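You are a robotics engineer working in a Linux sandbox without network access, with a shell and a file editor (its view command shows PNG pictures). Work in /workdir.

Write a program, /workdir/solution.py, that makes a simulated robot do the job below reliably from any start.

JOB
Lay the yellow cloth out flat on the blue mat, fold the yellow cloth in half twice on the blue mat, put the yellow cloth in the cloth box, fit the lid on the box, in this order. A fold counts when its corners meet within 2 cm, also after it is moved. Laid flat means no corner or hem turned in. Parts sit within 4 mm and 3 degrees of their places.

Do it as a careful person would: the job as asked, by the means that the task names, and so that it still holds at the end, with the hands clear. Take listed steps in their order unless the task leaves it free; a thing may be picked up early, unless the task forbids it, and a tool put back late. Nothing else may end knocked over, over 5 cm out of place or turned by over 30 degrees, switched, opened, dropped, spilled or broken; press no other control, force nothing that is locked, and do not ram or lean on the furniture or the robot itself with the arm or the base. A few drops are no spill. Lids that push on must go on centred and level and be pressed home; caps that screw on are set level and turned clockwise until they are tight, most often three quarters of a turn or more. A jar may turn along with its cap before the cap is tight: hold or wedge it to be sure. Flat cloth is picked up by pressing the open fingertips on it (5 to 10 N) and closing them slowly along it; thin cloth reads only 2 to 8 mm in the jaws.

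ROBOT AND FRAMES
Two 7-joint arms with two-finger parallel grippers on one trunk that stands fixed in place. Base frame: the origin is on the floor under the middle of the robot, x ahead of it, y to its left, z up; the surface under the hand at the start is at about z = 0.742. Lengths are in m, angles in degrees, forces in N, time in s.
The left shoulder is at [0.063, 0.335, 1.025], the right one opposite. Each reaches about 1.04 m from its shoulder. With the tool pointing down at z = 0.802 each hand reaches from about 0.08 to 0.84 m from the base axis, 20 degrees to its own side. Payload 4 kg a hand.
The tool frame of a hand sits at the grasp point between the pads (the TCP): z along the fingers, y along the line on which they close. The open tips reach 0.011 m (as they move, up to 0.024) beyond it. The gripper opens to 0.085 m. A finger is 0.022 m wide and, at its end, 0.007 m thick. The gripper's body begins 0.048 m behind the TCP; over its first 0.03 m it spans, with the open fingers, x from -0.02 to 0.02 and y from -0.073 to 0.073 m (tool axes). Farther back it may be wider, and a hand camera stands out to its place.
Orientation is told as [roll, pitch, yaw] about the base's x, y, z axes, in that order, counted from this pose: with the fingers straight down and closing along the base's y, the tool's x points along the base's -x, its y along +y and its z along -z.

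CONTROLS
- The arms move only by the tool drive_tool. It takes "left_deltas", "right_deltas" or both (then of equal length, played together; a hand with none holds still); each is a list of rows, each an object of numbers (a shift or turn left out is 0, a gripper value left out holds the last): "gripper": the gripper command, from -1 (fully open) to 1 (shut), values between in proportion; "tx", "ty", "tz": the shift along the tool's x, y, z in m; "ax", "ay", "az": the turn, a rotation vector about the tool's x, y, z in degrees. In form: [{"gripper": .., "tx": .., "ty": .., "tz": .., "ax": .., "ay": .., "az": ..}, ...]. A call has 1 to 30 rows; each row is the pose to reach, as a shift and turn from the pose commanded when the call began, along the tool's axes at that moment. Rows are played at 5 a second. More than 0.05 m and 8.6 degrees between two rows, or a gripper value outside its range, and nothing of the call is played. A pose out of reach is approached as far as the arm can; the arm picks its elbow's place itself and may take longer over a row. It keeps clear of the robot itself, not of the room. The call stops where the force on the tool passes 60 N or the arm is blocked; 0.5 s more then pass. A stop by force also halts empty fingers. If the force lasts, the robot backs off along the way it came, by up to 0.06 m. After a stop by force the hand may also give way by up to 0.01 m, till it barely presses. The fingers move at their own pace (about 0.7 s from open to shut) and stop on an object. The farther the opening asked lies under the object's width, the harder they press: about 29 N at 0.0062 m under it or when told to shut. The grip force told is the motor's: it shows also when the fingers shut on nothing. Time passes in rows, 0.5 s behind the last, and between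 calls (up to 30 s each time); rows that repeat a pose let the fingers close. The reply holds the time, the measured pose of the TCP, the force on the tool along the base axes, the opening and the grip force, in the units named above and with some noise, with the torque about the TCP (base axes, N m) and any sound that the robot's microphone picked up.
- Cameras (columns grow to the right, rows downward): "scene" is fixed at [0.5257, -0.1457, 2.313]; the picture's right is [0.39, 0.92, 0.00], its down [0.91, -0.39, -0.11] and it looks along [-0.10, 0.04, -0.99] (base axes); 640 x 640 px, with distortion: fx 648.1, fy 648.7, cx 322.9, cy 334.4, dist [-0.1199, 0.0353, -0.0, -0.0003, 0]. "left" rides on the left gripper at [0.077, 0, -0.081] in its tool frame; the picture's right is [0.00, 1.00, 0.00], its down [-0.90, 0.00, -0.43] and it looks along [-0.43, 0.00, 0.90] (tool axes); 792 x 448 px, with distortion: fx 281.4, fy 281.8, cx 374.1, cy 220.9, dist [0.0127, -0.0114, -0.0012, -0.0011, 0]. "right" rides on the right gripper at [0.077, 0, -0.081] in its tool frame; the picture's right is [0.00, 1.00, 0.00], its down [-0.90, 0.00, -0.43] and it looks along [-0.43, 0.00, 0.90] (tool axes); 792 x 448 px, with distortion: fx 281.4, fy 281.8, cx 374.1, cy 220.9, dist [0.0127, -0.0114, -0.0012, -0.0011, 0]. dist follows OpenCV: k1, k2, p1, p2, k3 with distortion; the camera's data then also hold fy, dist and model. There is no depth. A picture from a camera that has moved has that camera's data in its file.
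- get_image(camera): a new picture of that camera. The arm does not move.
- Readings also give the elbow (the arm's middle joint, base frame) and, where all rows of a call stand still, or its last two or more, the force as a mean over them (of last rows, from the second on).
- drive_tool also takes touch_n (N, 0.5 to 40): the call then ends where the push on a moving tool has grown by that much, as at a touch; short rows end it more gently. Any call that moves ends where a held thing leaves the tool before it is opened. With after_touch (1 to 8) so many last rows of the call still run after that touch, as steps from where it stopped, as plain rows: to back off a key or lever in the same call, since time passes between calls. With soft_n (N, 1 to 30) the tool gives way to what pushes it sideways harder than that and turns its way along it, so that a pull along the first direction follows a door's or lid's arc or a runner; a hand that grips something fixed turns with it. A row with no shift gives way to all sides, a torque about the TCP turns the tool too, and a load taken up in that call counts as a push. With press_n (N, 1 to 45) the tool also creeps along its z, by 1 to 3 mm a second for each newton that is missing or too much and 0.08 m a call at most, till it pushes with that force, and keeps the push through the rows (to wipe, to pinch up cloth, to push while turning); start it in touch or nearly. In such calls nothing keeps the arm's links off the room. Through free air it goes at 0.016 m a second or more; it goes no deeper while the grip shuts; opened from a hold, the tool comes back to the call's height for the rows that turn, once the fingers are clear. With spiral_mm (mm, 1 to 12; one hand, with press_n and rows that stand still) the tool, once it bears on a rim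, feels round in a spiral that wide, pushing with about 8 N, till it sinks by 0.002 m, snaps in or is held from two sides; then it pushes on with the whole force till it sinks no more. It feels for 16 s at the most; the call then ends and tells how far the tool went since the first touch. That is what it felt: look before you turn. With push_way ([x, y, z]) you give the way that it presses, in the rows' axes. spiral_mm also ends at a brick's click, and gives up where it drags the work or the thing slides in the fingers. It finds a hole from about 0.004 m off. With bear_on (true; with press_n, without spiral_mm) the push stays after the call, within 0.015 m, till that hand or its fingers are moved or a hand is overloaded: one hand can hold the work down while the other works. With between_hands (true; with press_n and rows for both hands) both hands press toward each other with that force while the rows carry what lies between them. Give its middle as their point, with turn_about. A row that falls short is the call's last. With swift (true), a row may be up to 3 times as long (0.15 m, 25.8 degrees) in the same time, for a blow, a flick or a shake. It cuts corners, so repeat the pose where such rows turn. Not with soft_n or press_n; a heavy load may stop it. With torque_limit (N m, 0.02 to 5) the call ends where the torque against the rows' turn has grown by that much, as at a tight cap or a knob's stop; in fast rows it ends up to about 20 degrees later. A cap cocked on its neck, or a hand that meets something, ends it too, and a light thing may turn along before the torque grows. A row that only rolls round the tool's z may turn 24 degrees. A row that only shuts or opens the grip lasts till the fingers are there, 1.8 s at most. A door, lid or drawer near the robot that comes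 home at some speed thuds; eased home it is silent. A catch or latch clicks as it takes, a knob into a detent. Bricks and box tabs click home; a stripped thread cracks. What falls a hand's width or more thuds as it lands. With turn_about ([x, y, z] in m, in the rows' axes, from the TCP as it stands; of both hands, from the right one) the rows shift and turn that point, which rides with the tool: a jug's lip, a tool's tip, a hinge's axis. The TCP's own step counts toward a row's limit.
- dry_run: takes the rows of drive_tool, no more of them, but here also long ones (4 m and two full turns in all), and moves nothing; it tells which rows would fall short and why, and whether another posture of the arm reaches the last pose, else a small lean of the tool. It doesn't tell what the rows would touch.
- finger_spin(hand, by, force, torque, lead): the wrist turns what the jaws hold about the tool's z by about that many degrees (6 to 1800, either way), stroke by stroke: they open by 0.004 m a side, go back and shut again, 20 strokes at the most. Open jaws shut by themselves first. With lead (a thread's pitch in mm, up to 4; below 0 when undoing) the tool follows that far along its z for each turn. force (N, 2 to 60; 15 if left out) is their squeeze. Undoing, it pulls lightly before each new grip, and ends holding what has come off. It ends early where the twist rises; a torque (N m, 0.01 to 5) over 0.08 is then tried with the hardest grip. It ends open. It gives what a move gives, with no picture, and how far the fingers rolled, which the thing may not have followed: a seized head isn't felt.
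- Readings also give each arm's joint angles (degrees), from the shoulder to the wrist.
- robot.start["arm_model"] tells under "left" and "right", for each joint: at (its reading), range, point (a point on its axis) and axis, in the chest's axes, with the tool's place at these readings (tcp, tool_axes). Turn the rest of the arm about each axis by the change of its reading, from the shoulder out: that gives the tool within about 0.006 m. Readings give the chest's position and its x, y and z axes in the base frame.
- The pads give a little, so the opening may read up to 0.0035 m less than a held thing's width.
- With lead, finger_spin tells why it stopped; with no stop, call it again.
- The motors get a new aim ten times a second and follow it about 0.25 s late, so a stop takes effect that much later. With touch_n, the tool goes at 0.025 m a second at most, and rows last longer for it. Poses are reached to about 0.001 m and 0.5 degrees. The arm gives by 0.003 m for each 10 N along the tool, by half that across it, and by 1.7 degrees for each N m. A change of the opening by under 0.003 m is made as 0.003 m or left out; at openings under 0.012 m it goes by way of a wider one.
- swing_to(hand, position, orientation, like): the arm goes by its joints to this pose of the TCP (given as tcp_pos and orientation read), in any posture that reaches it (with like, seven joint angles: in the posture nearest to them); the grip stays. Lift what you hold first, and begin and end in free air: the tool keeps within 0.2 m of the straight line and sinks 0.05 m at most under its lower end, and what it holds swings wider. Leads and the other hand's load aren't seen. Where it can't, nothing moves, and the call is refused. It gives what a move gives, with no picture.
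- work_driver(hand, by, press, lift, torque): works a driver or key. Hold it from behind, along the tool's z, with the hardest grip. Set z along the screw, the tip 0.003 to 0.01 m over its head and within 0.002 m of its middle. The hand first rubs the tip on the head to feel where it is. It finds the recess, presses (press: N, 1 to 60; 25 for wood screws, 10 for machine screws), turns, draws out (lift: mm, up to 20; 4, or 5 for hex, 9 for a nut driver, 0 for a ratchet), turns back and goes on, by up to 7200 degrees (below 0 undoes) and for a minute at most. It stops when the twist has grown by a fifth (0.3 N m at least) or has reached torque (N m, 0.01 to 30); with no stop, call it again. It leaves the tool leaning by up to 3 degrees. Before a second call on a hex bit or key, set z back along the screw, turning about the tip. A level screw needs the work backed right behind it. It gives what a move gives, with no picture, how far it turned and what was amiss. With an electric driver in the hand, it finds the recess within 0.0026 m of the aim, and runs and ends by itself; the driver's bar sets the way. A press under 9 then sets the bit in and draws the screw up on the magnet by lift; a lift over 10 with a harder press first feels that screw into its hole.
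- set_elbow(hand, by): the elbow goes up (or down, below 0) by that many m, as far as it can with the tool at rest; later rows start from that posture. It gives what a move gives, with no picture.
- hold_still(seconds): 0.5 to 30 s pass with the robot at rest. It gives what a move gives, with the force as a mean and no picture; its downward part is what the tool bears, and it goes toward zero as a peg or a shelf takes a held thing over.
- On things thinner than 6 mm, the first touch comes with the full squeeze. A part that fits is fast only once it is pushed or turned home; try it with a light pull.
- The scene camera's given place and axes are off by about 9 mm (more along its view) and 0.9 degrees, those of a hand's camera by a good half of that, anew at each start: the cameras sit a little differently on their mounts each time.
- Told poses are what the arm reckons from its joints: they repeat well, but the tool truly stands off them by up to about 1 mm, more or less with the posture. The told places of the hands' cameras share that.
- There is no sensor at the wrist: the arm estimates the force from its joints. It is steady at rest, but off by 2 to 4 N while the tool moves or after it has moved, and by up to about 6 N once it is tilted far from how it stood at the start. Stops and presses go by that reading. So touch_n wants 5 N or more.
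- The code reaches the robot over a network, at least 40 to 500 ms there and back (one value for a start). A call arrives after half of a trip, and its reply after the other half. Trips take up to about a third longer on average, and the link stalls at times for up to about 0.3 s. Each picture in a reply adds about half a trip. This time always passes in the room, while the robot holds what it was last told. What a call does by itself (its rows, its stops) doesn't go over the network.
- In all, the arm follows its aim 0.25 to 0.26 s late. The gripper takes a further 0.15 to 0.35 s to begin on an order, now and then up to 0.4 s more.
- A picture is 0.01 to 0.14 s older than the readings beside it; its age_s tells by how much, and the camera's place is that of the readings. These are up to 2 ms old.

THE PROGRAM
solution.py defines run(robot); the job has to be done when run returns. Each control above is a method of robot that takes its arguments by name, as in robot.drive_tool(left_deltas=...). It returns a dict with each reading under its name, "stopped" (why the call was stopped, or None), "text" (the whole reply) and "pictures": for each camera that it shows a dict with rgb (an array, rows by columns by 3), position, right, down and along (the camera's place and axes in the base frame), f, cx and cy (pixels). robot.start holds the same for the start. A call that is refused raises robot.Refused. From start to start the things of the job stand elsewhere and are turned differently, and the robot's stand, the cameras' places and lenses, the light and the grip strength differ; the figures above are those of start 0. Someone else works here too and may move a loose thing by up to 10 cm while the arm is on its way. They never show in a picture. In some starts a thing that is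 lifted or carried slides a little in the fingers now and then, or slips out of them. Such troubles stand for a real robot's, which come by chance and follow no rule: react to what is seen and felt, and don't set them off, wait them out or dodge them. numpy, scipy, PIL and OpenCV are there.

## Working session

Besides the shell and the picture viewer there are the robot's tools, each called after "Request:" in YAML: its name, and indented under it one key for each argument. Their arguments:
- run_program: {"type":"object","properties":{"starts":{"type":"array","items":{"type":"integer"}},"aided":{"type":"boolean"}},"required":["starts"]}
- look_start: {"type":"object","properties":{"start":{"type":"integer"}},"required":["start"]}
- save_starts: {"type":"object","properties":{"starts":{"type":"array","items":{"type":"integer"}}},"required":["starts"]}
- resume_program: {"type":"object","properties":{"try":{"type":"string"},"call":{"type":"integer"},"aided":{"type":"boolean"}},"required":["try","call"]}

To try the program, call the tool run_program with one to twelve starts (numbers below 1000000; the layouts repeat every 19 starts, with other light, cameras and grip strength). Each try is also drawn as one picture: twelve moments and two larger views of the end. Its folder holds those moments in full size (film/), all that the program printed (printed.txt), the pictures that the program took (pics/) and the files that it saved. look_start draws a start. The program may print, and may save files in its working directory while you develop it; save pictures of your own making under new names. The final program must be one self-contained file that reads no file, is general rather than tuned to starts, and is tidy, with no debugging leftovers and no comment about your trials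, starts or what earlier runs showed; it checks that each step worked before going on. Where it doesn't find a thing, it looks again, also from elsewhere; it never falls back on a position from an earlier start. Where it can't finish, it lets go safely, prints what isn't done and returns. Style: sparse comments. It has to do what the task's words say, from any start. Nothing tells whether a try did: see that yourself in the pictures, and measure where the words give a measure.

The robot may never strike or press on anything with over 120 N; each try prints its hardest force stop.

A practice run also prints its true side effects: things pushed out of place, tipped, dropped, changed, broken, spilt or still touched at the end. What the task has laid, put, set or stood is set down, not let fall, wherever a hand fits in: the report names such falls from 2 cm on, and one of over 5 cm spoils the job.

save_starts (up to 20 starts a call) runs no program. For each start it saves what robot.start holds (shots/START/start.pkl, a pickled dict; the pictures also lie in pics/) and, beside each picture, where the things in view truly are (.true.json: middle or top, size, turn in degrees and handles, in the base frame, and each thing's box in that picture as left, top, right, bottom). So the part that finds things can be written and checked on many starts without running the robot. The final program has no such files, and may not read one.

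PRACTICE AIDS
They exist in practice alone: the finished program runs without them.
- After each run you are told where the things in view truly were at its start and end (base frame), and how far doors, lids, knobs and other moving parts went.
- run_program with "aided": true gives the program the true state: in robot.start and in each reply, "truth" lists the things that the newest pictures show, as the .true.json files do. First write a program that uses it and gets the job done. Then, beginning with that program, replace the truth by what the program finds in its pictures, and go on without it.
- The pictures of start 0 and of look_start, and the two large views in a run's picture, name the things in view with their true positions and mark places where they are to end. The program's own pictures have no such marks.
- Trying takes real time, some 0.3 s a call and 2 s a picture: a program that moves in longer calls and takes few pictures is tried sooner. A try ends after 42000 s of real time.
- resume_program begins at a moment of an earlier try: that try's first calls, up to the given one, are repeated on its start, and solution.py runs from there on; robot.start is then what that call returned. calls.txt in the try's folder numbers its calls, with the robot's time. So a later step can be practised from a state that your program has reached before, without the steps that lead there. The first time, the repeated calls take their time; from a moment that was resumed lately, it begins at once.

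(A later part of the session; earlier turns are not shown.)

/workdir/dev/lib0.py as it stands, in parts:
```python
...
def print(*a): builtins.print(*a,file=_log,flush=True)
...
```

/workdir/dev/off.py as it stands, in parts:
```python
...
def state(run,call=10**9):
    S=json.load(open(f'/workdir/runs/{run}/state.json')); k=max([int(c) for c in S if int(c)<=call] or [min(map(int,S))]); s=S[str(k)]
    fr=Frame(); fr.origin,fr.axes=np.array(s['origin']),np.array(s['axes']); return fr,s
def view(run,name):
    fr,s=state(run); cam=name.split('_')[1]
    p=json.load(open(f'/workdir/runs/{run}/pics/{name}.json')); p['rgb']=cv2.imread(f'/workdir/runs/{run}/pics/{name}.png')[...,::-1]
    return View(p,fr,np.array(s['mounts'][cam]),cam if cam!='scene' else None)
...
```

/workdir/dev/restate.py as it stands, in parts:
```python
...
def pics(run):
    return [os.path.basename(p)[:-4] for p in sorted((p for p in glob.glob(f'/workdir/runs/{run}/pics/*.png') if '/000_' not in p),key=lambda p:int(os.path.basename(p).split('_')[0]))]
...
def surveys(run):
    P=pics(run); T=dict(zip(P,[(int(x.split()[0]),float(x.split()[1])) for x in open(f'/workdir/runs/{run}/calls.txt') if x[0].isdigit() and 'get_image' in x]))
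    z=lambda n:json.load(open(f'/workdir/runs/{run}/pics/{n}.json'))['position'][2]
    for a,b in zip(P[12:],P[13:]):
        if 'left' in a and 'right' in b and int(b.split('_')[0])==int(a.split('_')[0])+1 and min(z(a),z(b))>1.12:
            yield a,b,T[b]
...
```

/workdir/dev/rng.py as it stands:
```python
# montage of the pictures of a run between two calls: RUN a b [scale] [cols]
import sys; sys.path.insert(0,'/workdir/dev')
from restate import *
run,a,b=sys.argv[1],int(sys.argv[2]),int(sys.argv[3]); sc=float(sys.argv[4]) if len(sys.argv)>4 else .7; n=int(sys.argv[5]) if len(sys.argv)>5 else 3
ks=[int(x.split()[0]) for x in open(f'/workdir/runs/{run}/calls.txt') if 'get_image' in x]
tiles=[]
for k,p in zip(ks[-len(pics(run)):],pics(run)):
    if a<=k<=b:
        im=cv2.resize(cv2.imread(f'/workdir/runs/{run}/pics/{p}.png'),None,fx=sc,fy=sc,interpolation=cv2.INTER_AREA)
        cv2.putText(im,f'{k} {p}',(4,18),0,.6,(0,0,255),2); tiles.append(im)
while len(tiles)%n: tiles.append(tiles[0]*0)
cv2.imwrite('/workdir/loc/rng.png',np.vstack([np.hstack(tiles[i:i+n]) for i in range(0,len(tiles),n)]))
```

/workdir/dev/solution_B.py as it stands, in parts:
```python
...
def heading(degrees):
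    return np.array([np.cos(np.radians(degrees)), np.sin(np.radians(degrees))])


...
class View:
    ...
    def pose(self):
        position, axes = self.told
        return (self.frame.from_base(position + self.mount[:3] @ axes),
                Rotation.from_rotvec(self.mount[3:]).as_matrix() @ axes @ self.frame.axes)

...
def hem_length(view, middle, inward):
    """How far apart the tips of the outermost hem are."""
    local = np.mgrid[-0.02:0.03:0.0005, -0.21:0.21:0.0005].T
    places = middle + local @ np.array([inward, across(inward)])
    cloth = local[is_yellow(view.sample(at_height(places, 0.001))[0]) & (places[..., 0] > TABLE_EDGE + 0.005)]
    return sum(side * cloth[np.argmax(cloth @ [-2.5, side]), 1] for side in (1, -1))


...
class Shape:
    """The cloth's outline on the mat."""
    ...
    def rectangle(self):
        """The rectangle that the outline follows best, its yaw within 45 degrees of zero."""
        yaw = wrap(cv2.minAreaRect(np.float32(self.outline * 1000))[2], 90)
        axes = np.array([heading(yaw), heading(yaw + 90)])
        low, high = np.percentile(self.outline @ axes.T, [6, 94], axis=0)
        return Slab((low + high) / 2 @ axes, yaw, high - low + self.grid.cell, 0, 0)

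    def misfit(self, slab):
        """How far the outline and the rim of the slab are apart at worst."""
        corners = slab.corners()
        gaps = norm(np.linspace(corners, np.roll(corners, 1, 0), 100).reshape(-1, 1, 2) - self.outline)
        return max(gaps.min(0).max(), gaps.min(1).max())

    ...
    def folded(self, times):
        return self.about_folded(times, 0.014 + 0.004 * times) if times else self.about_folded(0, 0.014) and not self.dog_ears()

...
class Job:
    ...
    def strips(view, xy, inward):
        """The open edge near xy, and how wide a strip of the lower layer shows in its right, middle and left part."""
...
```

View /workdir/loc/a.png

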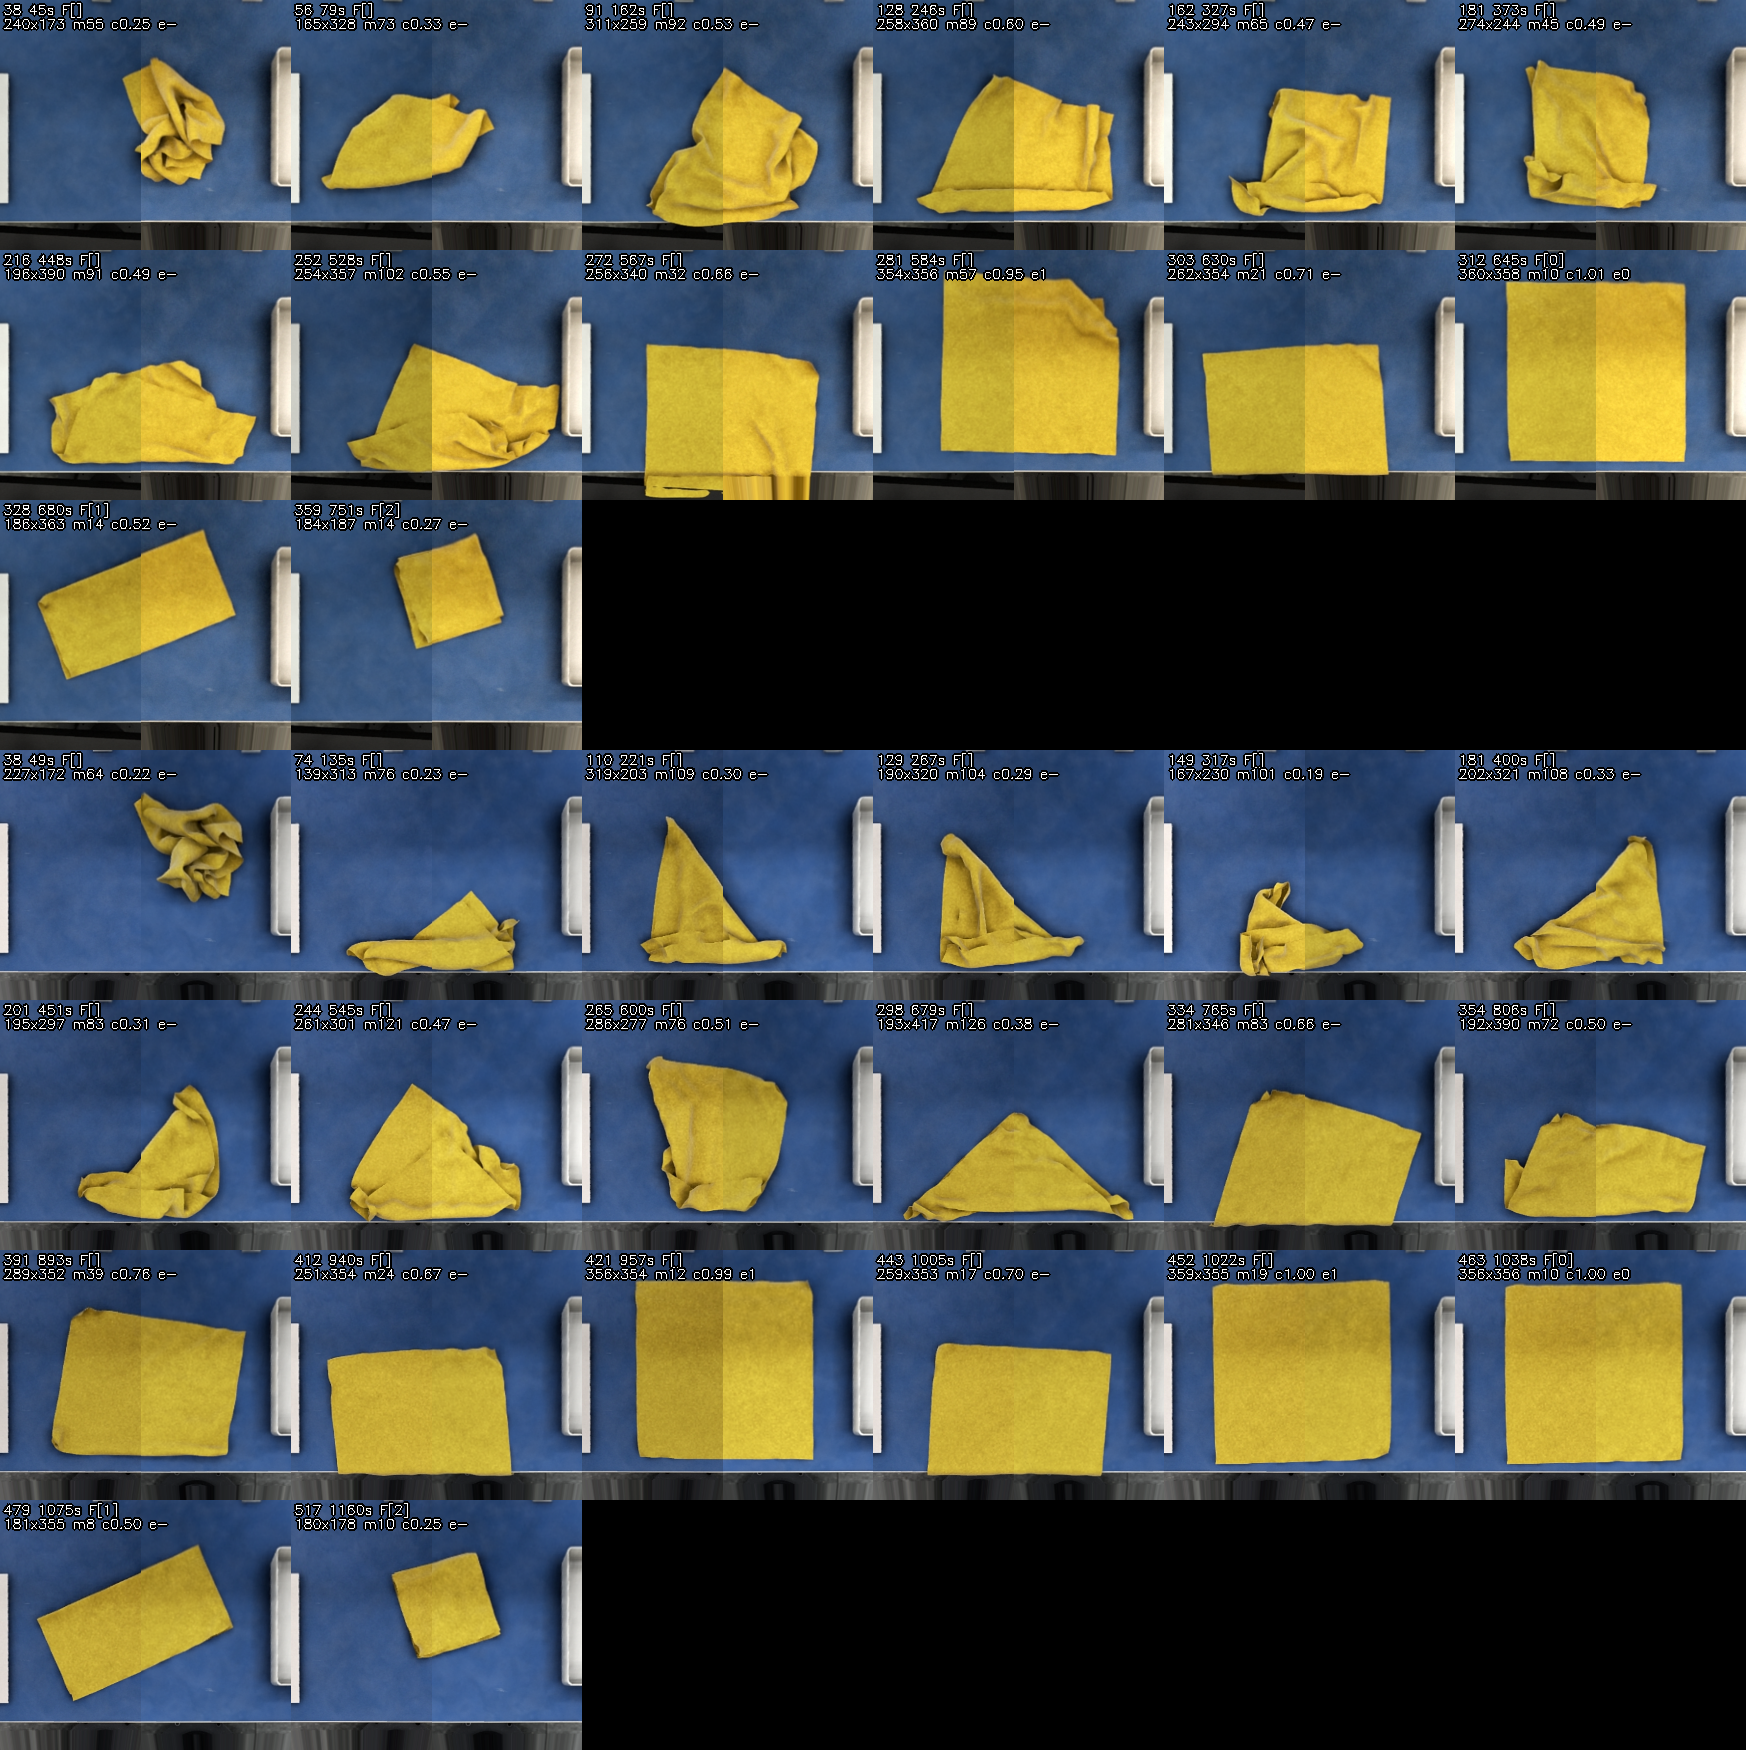

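View /workdir/loc/b.png

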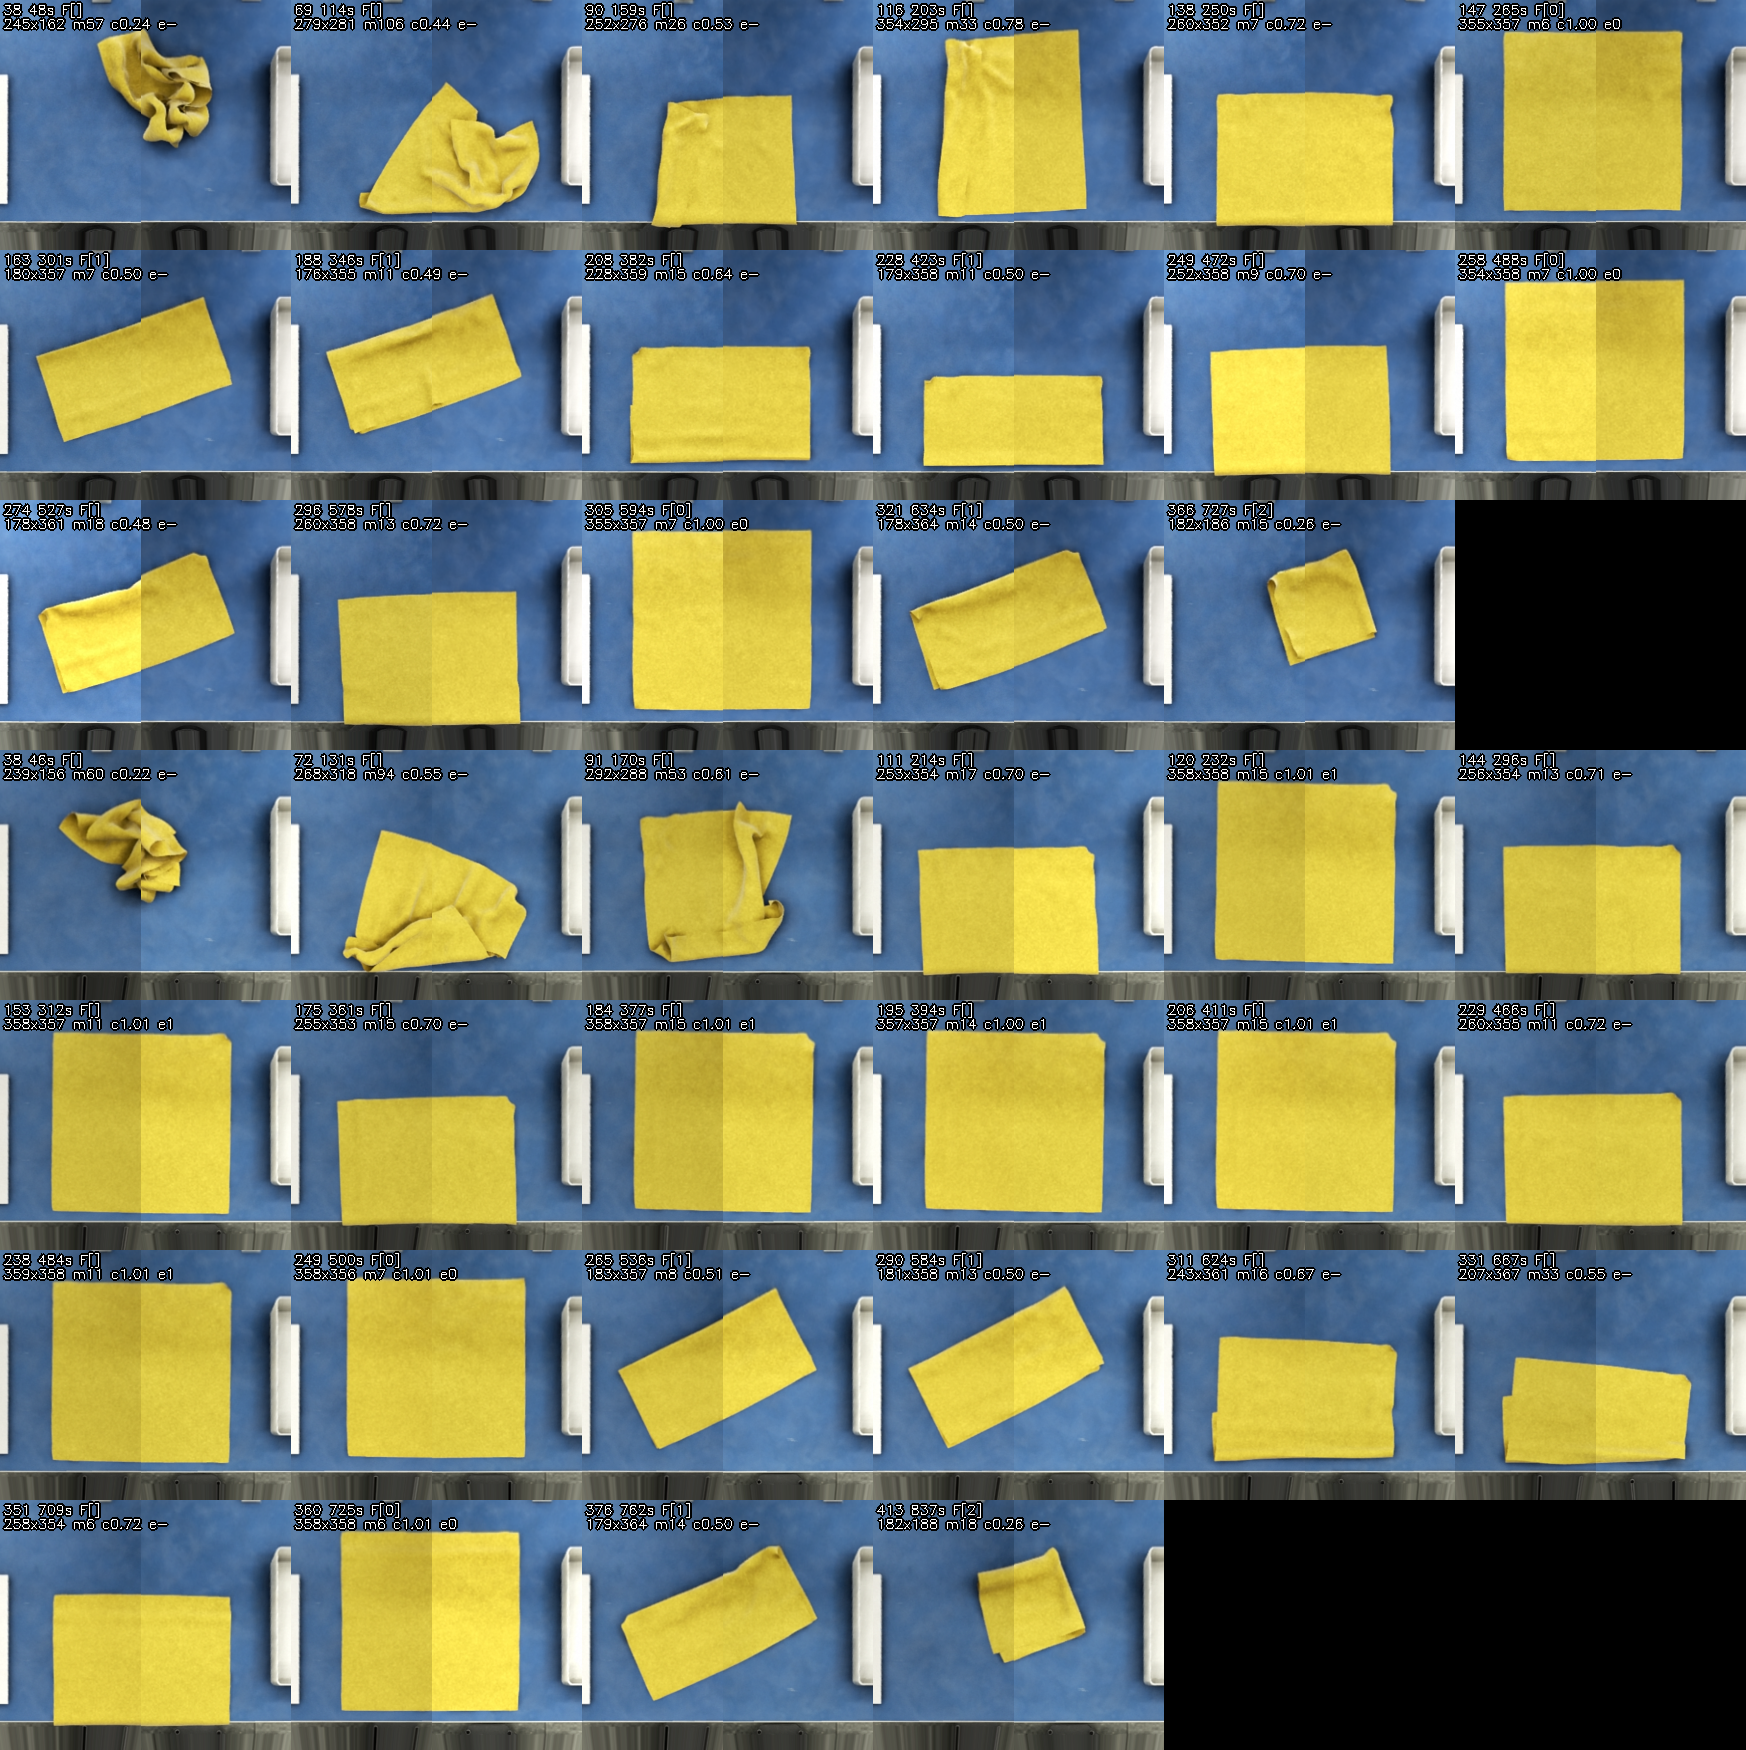

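View /workdir/loc/rng.png

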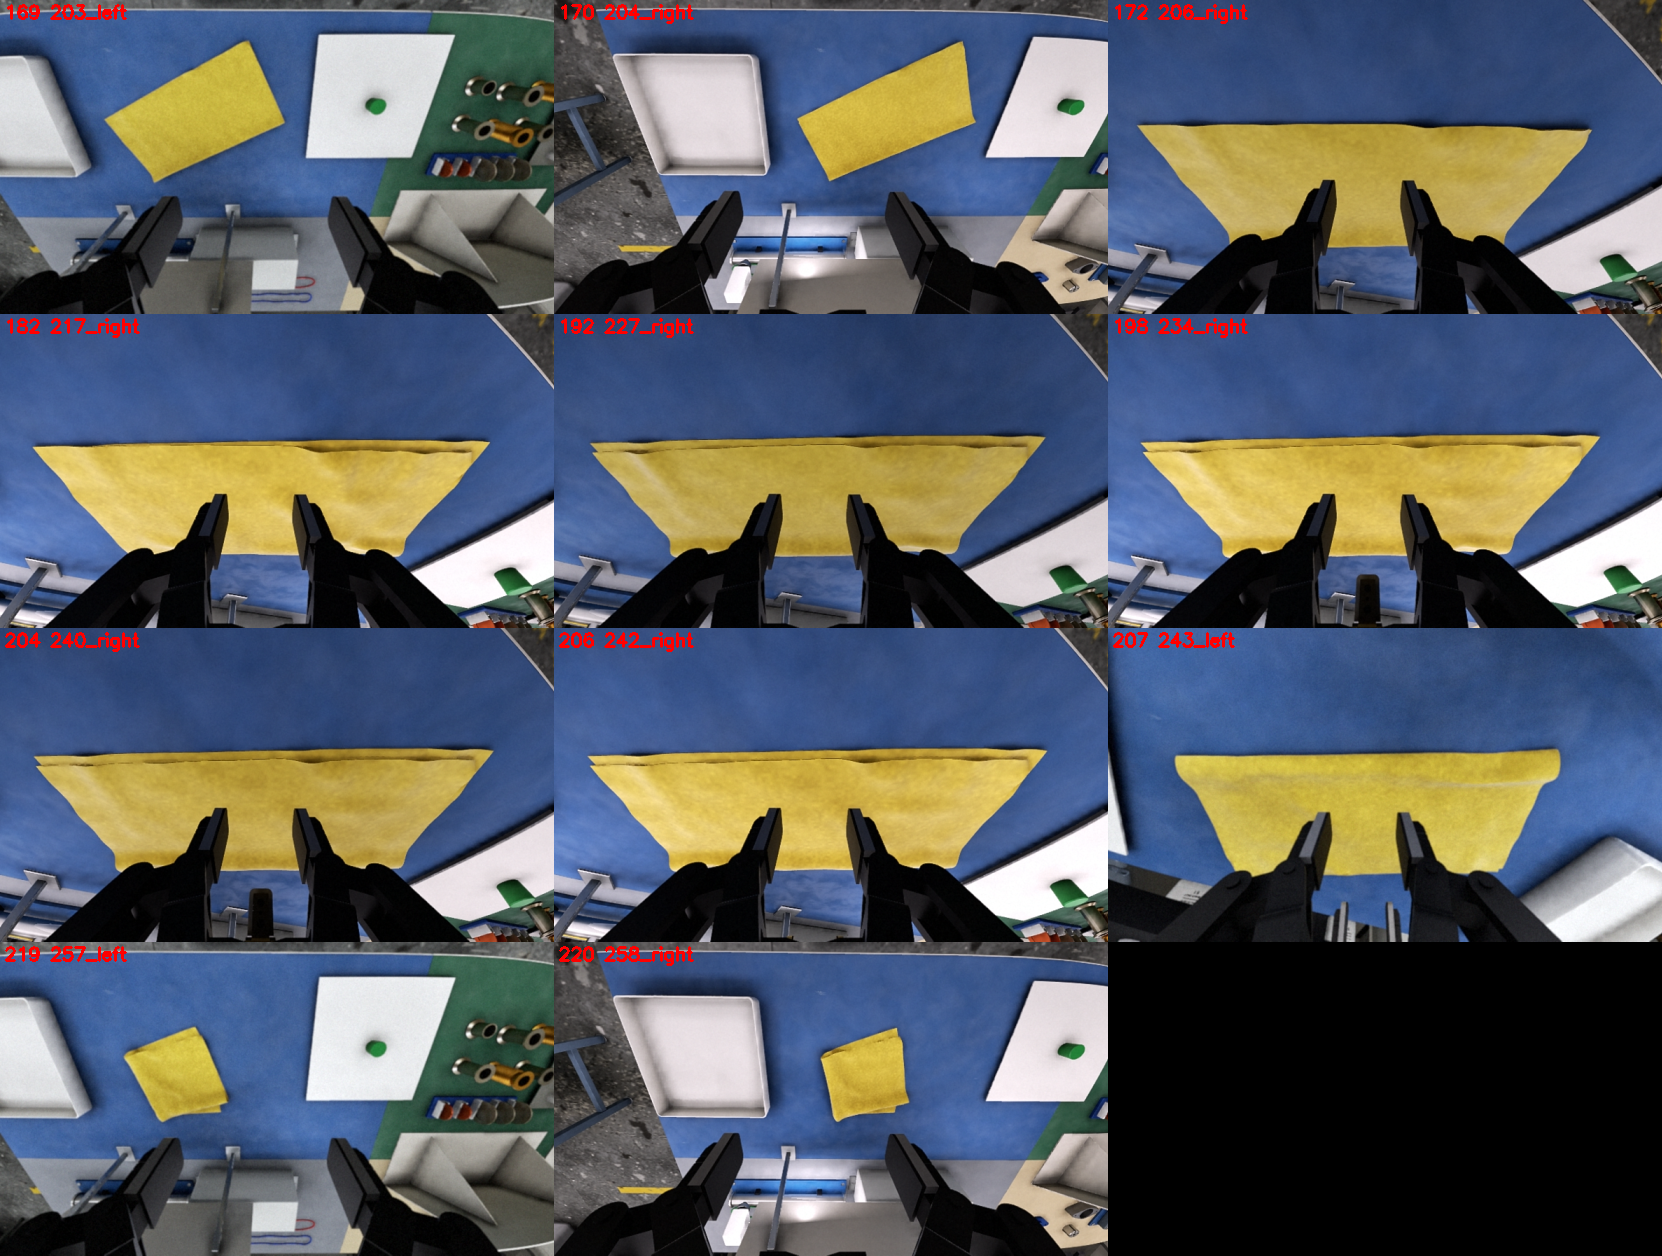

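```bash
cd /workdir && python3 dev/rng.py 103_start106 164 192 0.7 3; cp loc/rng.png loc/a.png; python3 dev/rng.py 103_start113 266 289 0.7 3; python3 -c "
import cv2,numpy as np
cv2.imwrite('loc/a.png',np.vstack([cv2.imread('loc/a.png'),cv2.imread('loc/rng.png')]))"; sed -n 163,195p runs/103_start106/calls.txt | awk '{printf "%s:%s:%s ",$1,$2,substr($4,1,3)}'; echo;  sed -n 265,295p runs/103_start113/calls.txt | awk '{printf "%s:%s:%s ",$1,$2,substr($4,1,3)}'
cat > dev/stp.py <<'E'
# strips seen in unaided runs
import sys; sys.path.insert(0,'/workdir/dev')
from restate import *
for run in sys.argv[1:]:
    ks=[int(x.split()[0]) for x in open(f'/workdir/runs/{run}/calls.txt') if 'get_image' in x]
    P=pics(run); ks=dict(zip(P,ks[-len(P):])); fr,s=state(run)
    S={b:a for a,b,t in surveys(run)}; hem=None
    for n in P:
        if n in S:
            sh=Shape([view(run,S[n]),view(run,n)]); hem=None; r=sh.rectangle()
            if sh.folded(1): out=heading(r.yaw); hem=r.centre-out*r.size[0]/2; print('\n',run[4:],ks[n],'F1',(r.size*1000).round(),round(sh.misfit(r)*1000),end=': ')
            elif sh.cover<0.29 and sh.misfit(r)<0.03: print('=> F2',sh.folded(2),(r.size*1000).round(),round(sh.misfit(r)*1000),end='')
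        elif hem is not None and 'right' in n:
            v=view(run,n)
            if v.pose()[0][2]<0.16:
                try:
                    hem,st=Job.strips(v,hem,out); print(ks[n],(st*1000).round(1),'L%.0f'%(hem_length(v,hem,out)*1000),end=' | ')
                except Exception as e: print(ks[n],e,end=' | ')
E
python3 dev/stp.py $(cd runs; ls -d 103_start*)
```

```text
163:300.6:get 164:302.9:dri 165:302.9:get 166:309.4:dri 167:310.4:dri 168:312.1:dri 169:313.9:dri 170:315.5:dri 171:319.1:dri 172:319.1:get 173:322.9:dri 174:324.0:dri 175:325.7:dri 176:327.5:dri 177:329.0:dri 178:332.8:dri 179:332.8:get 180:334.3:dri 181:335.2:dri 182:337.0:dri 183:338.4:dri 184:340.1:dri 185:340.1:get 186:345.4:dri 187:345.5:get 188:345.6:get 189:349.8:dri 190:349.8:get 191:349.9:get 192:351.6:dri 193:352.5:dri 194:354.2:dri 195:356.0:dri 
265:535.9:get 266:538.2:dri 267:538.4:get 268:545.2:dri 269:546.4:dri 270:548.1:dri 271:550.2:dri 272:551.8:dri 273:555.5:dri 274:555.6:get 275:559.4:dri 276:560.5:dri 277:562.2:dri 278:564.1:dri 279:565.6:dri 280:569.8:dri 281:569.9:get 282:572.0:dri 283:573.0:dri 284:574.8:dri 285:576.2:dri 286:577.6:dri 287:577.8:get 288:583.4:dri 289:583.6:get 290:583.8:get 291:588.1:dri 292:588.2:get 293:588.5:get 294:590.1:dri 295:591.3:dri 
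 start102 120 F1 [183. 357.] 6: 122 [0. 0. 0.] L366 | 129 [3.5 1.8 0. ] L358 | 136 [6.  6.8 7.5] L357 | 142 [6.5 7.5 8.8] L358 | 144 [6.5 7.8 8.8] L356 | => F2 True [187. 178.] 10
 start103 328 F1 [186. 363.] 14: 330 [0. 0. 0.] L367 | 337 [7.3 3.5 4. ] L362 | 343 [9.3 7.8 5.8] L363 | 345 [9.3 7.8 5.5] L363 | => F2 True [184. 187.] 14
 start104 170 F1 [182. 358.] 6: 172 [0. 0. 0.] L357 | 182 [0.  3.  8.8] L362 | 192 [7.5 6.  8. ] L359 | 198 [7.5 6.3 8. ] L359 | 204 [8.  7.  8.8] L360 | 206 [8.  7.5 8.5] L360 | => F2 False [195. 180.] 18
 start104 301 F1 [182. 358.] 9: 303 [0. 0. 0.] L359 | 313 [0. 0. 0.] L360 | 323 [0. 0. 0.] L364 | 333 [2.5 3.3 7.5] L362 | 343 [6.  5.8 7. ] L363 | 349 [6.3 7.  8.5] L363 | 351 [6.3 7.  8.5] L363 | => F2 False [191. 180.] 14
 start104 603 F1 [182. 358.] 11: 605 [0. 0. 0.] L351 | 615 [0. 0. 0.] L356 | 625 [7.  6.5 4.8] L340 | 631 [7.5 7.  5.3] L338 | 
 start104 800 F1 [181. 358.] 7: 802 [0. 0. 0.] L357 | 812 [0.  5.  8.8] L359 | 822 [7.8 7.5 8.8] L352 | 824 [7.8 7.5 9. ] L354 | => F2 False [184. 199.] 22
 start105 117 F1 [184. 358.] 10: 119 [0. 0. 0.] L380 | 126 [5.5 5.  4. ] L347 | 132 [5.8 6.3 5.5] L348 | 138 [6.5 8.3 6.8] L348 | 140 [6.8 8.5 6.5] L344 | => F2 True [184. 180.] 10
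 start106 163 F1 [180. 357.] 7: 165 [0. 0. 0.] L355 | 172 [2.5 0.  0. ] L354 | 179 [4.5 4.  4.5] L356 | 185 [6.8 8.3 8. ] L340 | 
 start106 188 F1 [176. 355.] 11: 
 start106 228 F1 [179. 358.] 11: 
 start106 321 F1 [178. 364.] 14: 323 [0. 0. 0.] L366 | 330 [6.  2.8 1.5] L357 | 337 [7.3 5.  5. ] L357 | 343 [8.5 6.3 6. ] L358 | 349 [9.  7.3 6.5] L359 | 351 [9.  6.8 6.5] L357 | => F2 True [182. 186.] 15
 start107 198 F1 [182. 357.] 10: 200 [0. 0. 0.] L356 | 207 [3.5 0.  0. ] L360 | 214 [6.3 5.  5. ] L357 | 220 [7.5 7.3 7. ] L358 | 222 [7.5 7.3 6.8] L358 | => F2 True [179. 179.] 8
 start108 479 F1 [181. 355.] 8: 481 [0. 0. 0.] L367 | 488 [4.  0.8 0. ] L369 | 495 [4.8 6.5 8. ] L355 | 501 [6.5 9.  8.3] L351 | 503 [6.3 9.  8.5] L349 | => F2 True [180. 178.] 10
 start109 171 F1 [181. 356.] 6: 173 [0. 0. 0.] L354 | 180 [4.5 3.5 2.8] L356 | 186 [6.  6.3 6. ] L357 | 192 [ 9.8 13.3  9.8] L357 | 194 [ 8.8 12.5  9.3] L357 | => F2 True [186. 179.] 13
 start110 132 F1 [182. 358.] 12: 134 [0. 0. 0.] L355 | 144 [4.3 2.  0. ] L353 | 154 [4.3 3.  0. ] L354 | 164 [5.  5.5 6. ] L353 | 170 [5.5 6.5 6.5] L353 | 176 [6.  7.8 7. ] L354 | 178 [6.  7.5 7. ] L353 | => F2 True [178. 182.] 6
 start111 115 F1 [181. 357.] 6: 117 [0. 0. 0.] L361 | 127 [2.8 0.  0. ] L357 | 137 [4.5 5.3 6.5] L356 | 143 [5.  6.3 7.3] L358 | 149 [5.5 7.  7.8] L357 | 151 [5.8 7.  7.5] L360 | => F2 True [182. 179.] 7
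 start112 217 F1 [180. 362.] 13: 219 [0. 0. 0.] L367 | 226 [4.3 6.5 4. ] L369 | 232 [4.8 7.  4.3] L368 | 234 [5.3 7.  4.3] L369 | => F2 True [185. 180.] 12
 start113 265 F1 [183. 357.] 8: 267 [0. 0. 0.] L354 | 274 [0.  2.3 3.3] L354 | 281 [5.5 6.  5.5] L339 | 287 [6.  7.5 6.5] L339 | 
 start113 290 F1 [181. 358.] 13: 
 start113 376 F1 [179. 364.] 14: 378 [0. 0. 0.] L364 | 385 [4.  4.5 5.5] L355 | 391 [4.3 6.3 7.5] L353 | 397 [4.8 7.3 8.5] L354 | 399 [4.8 7.3 8. ] L354 | => F2 True [182. 188.] 18
```

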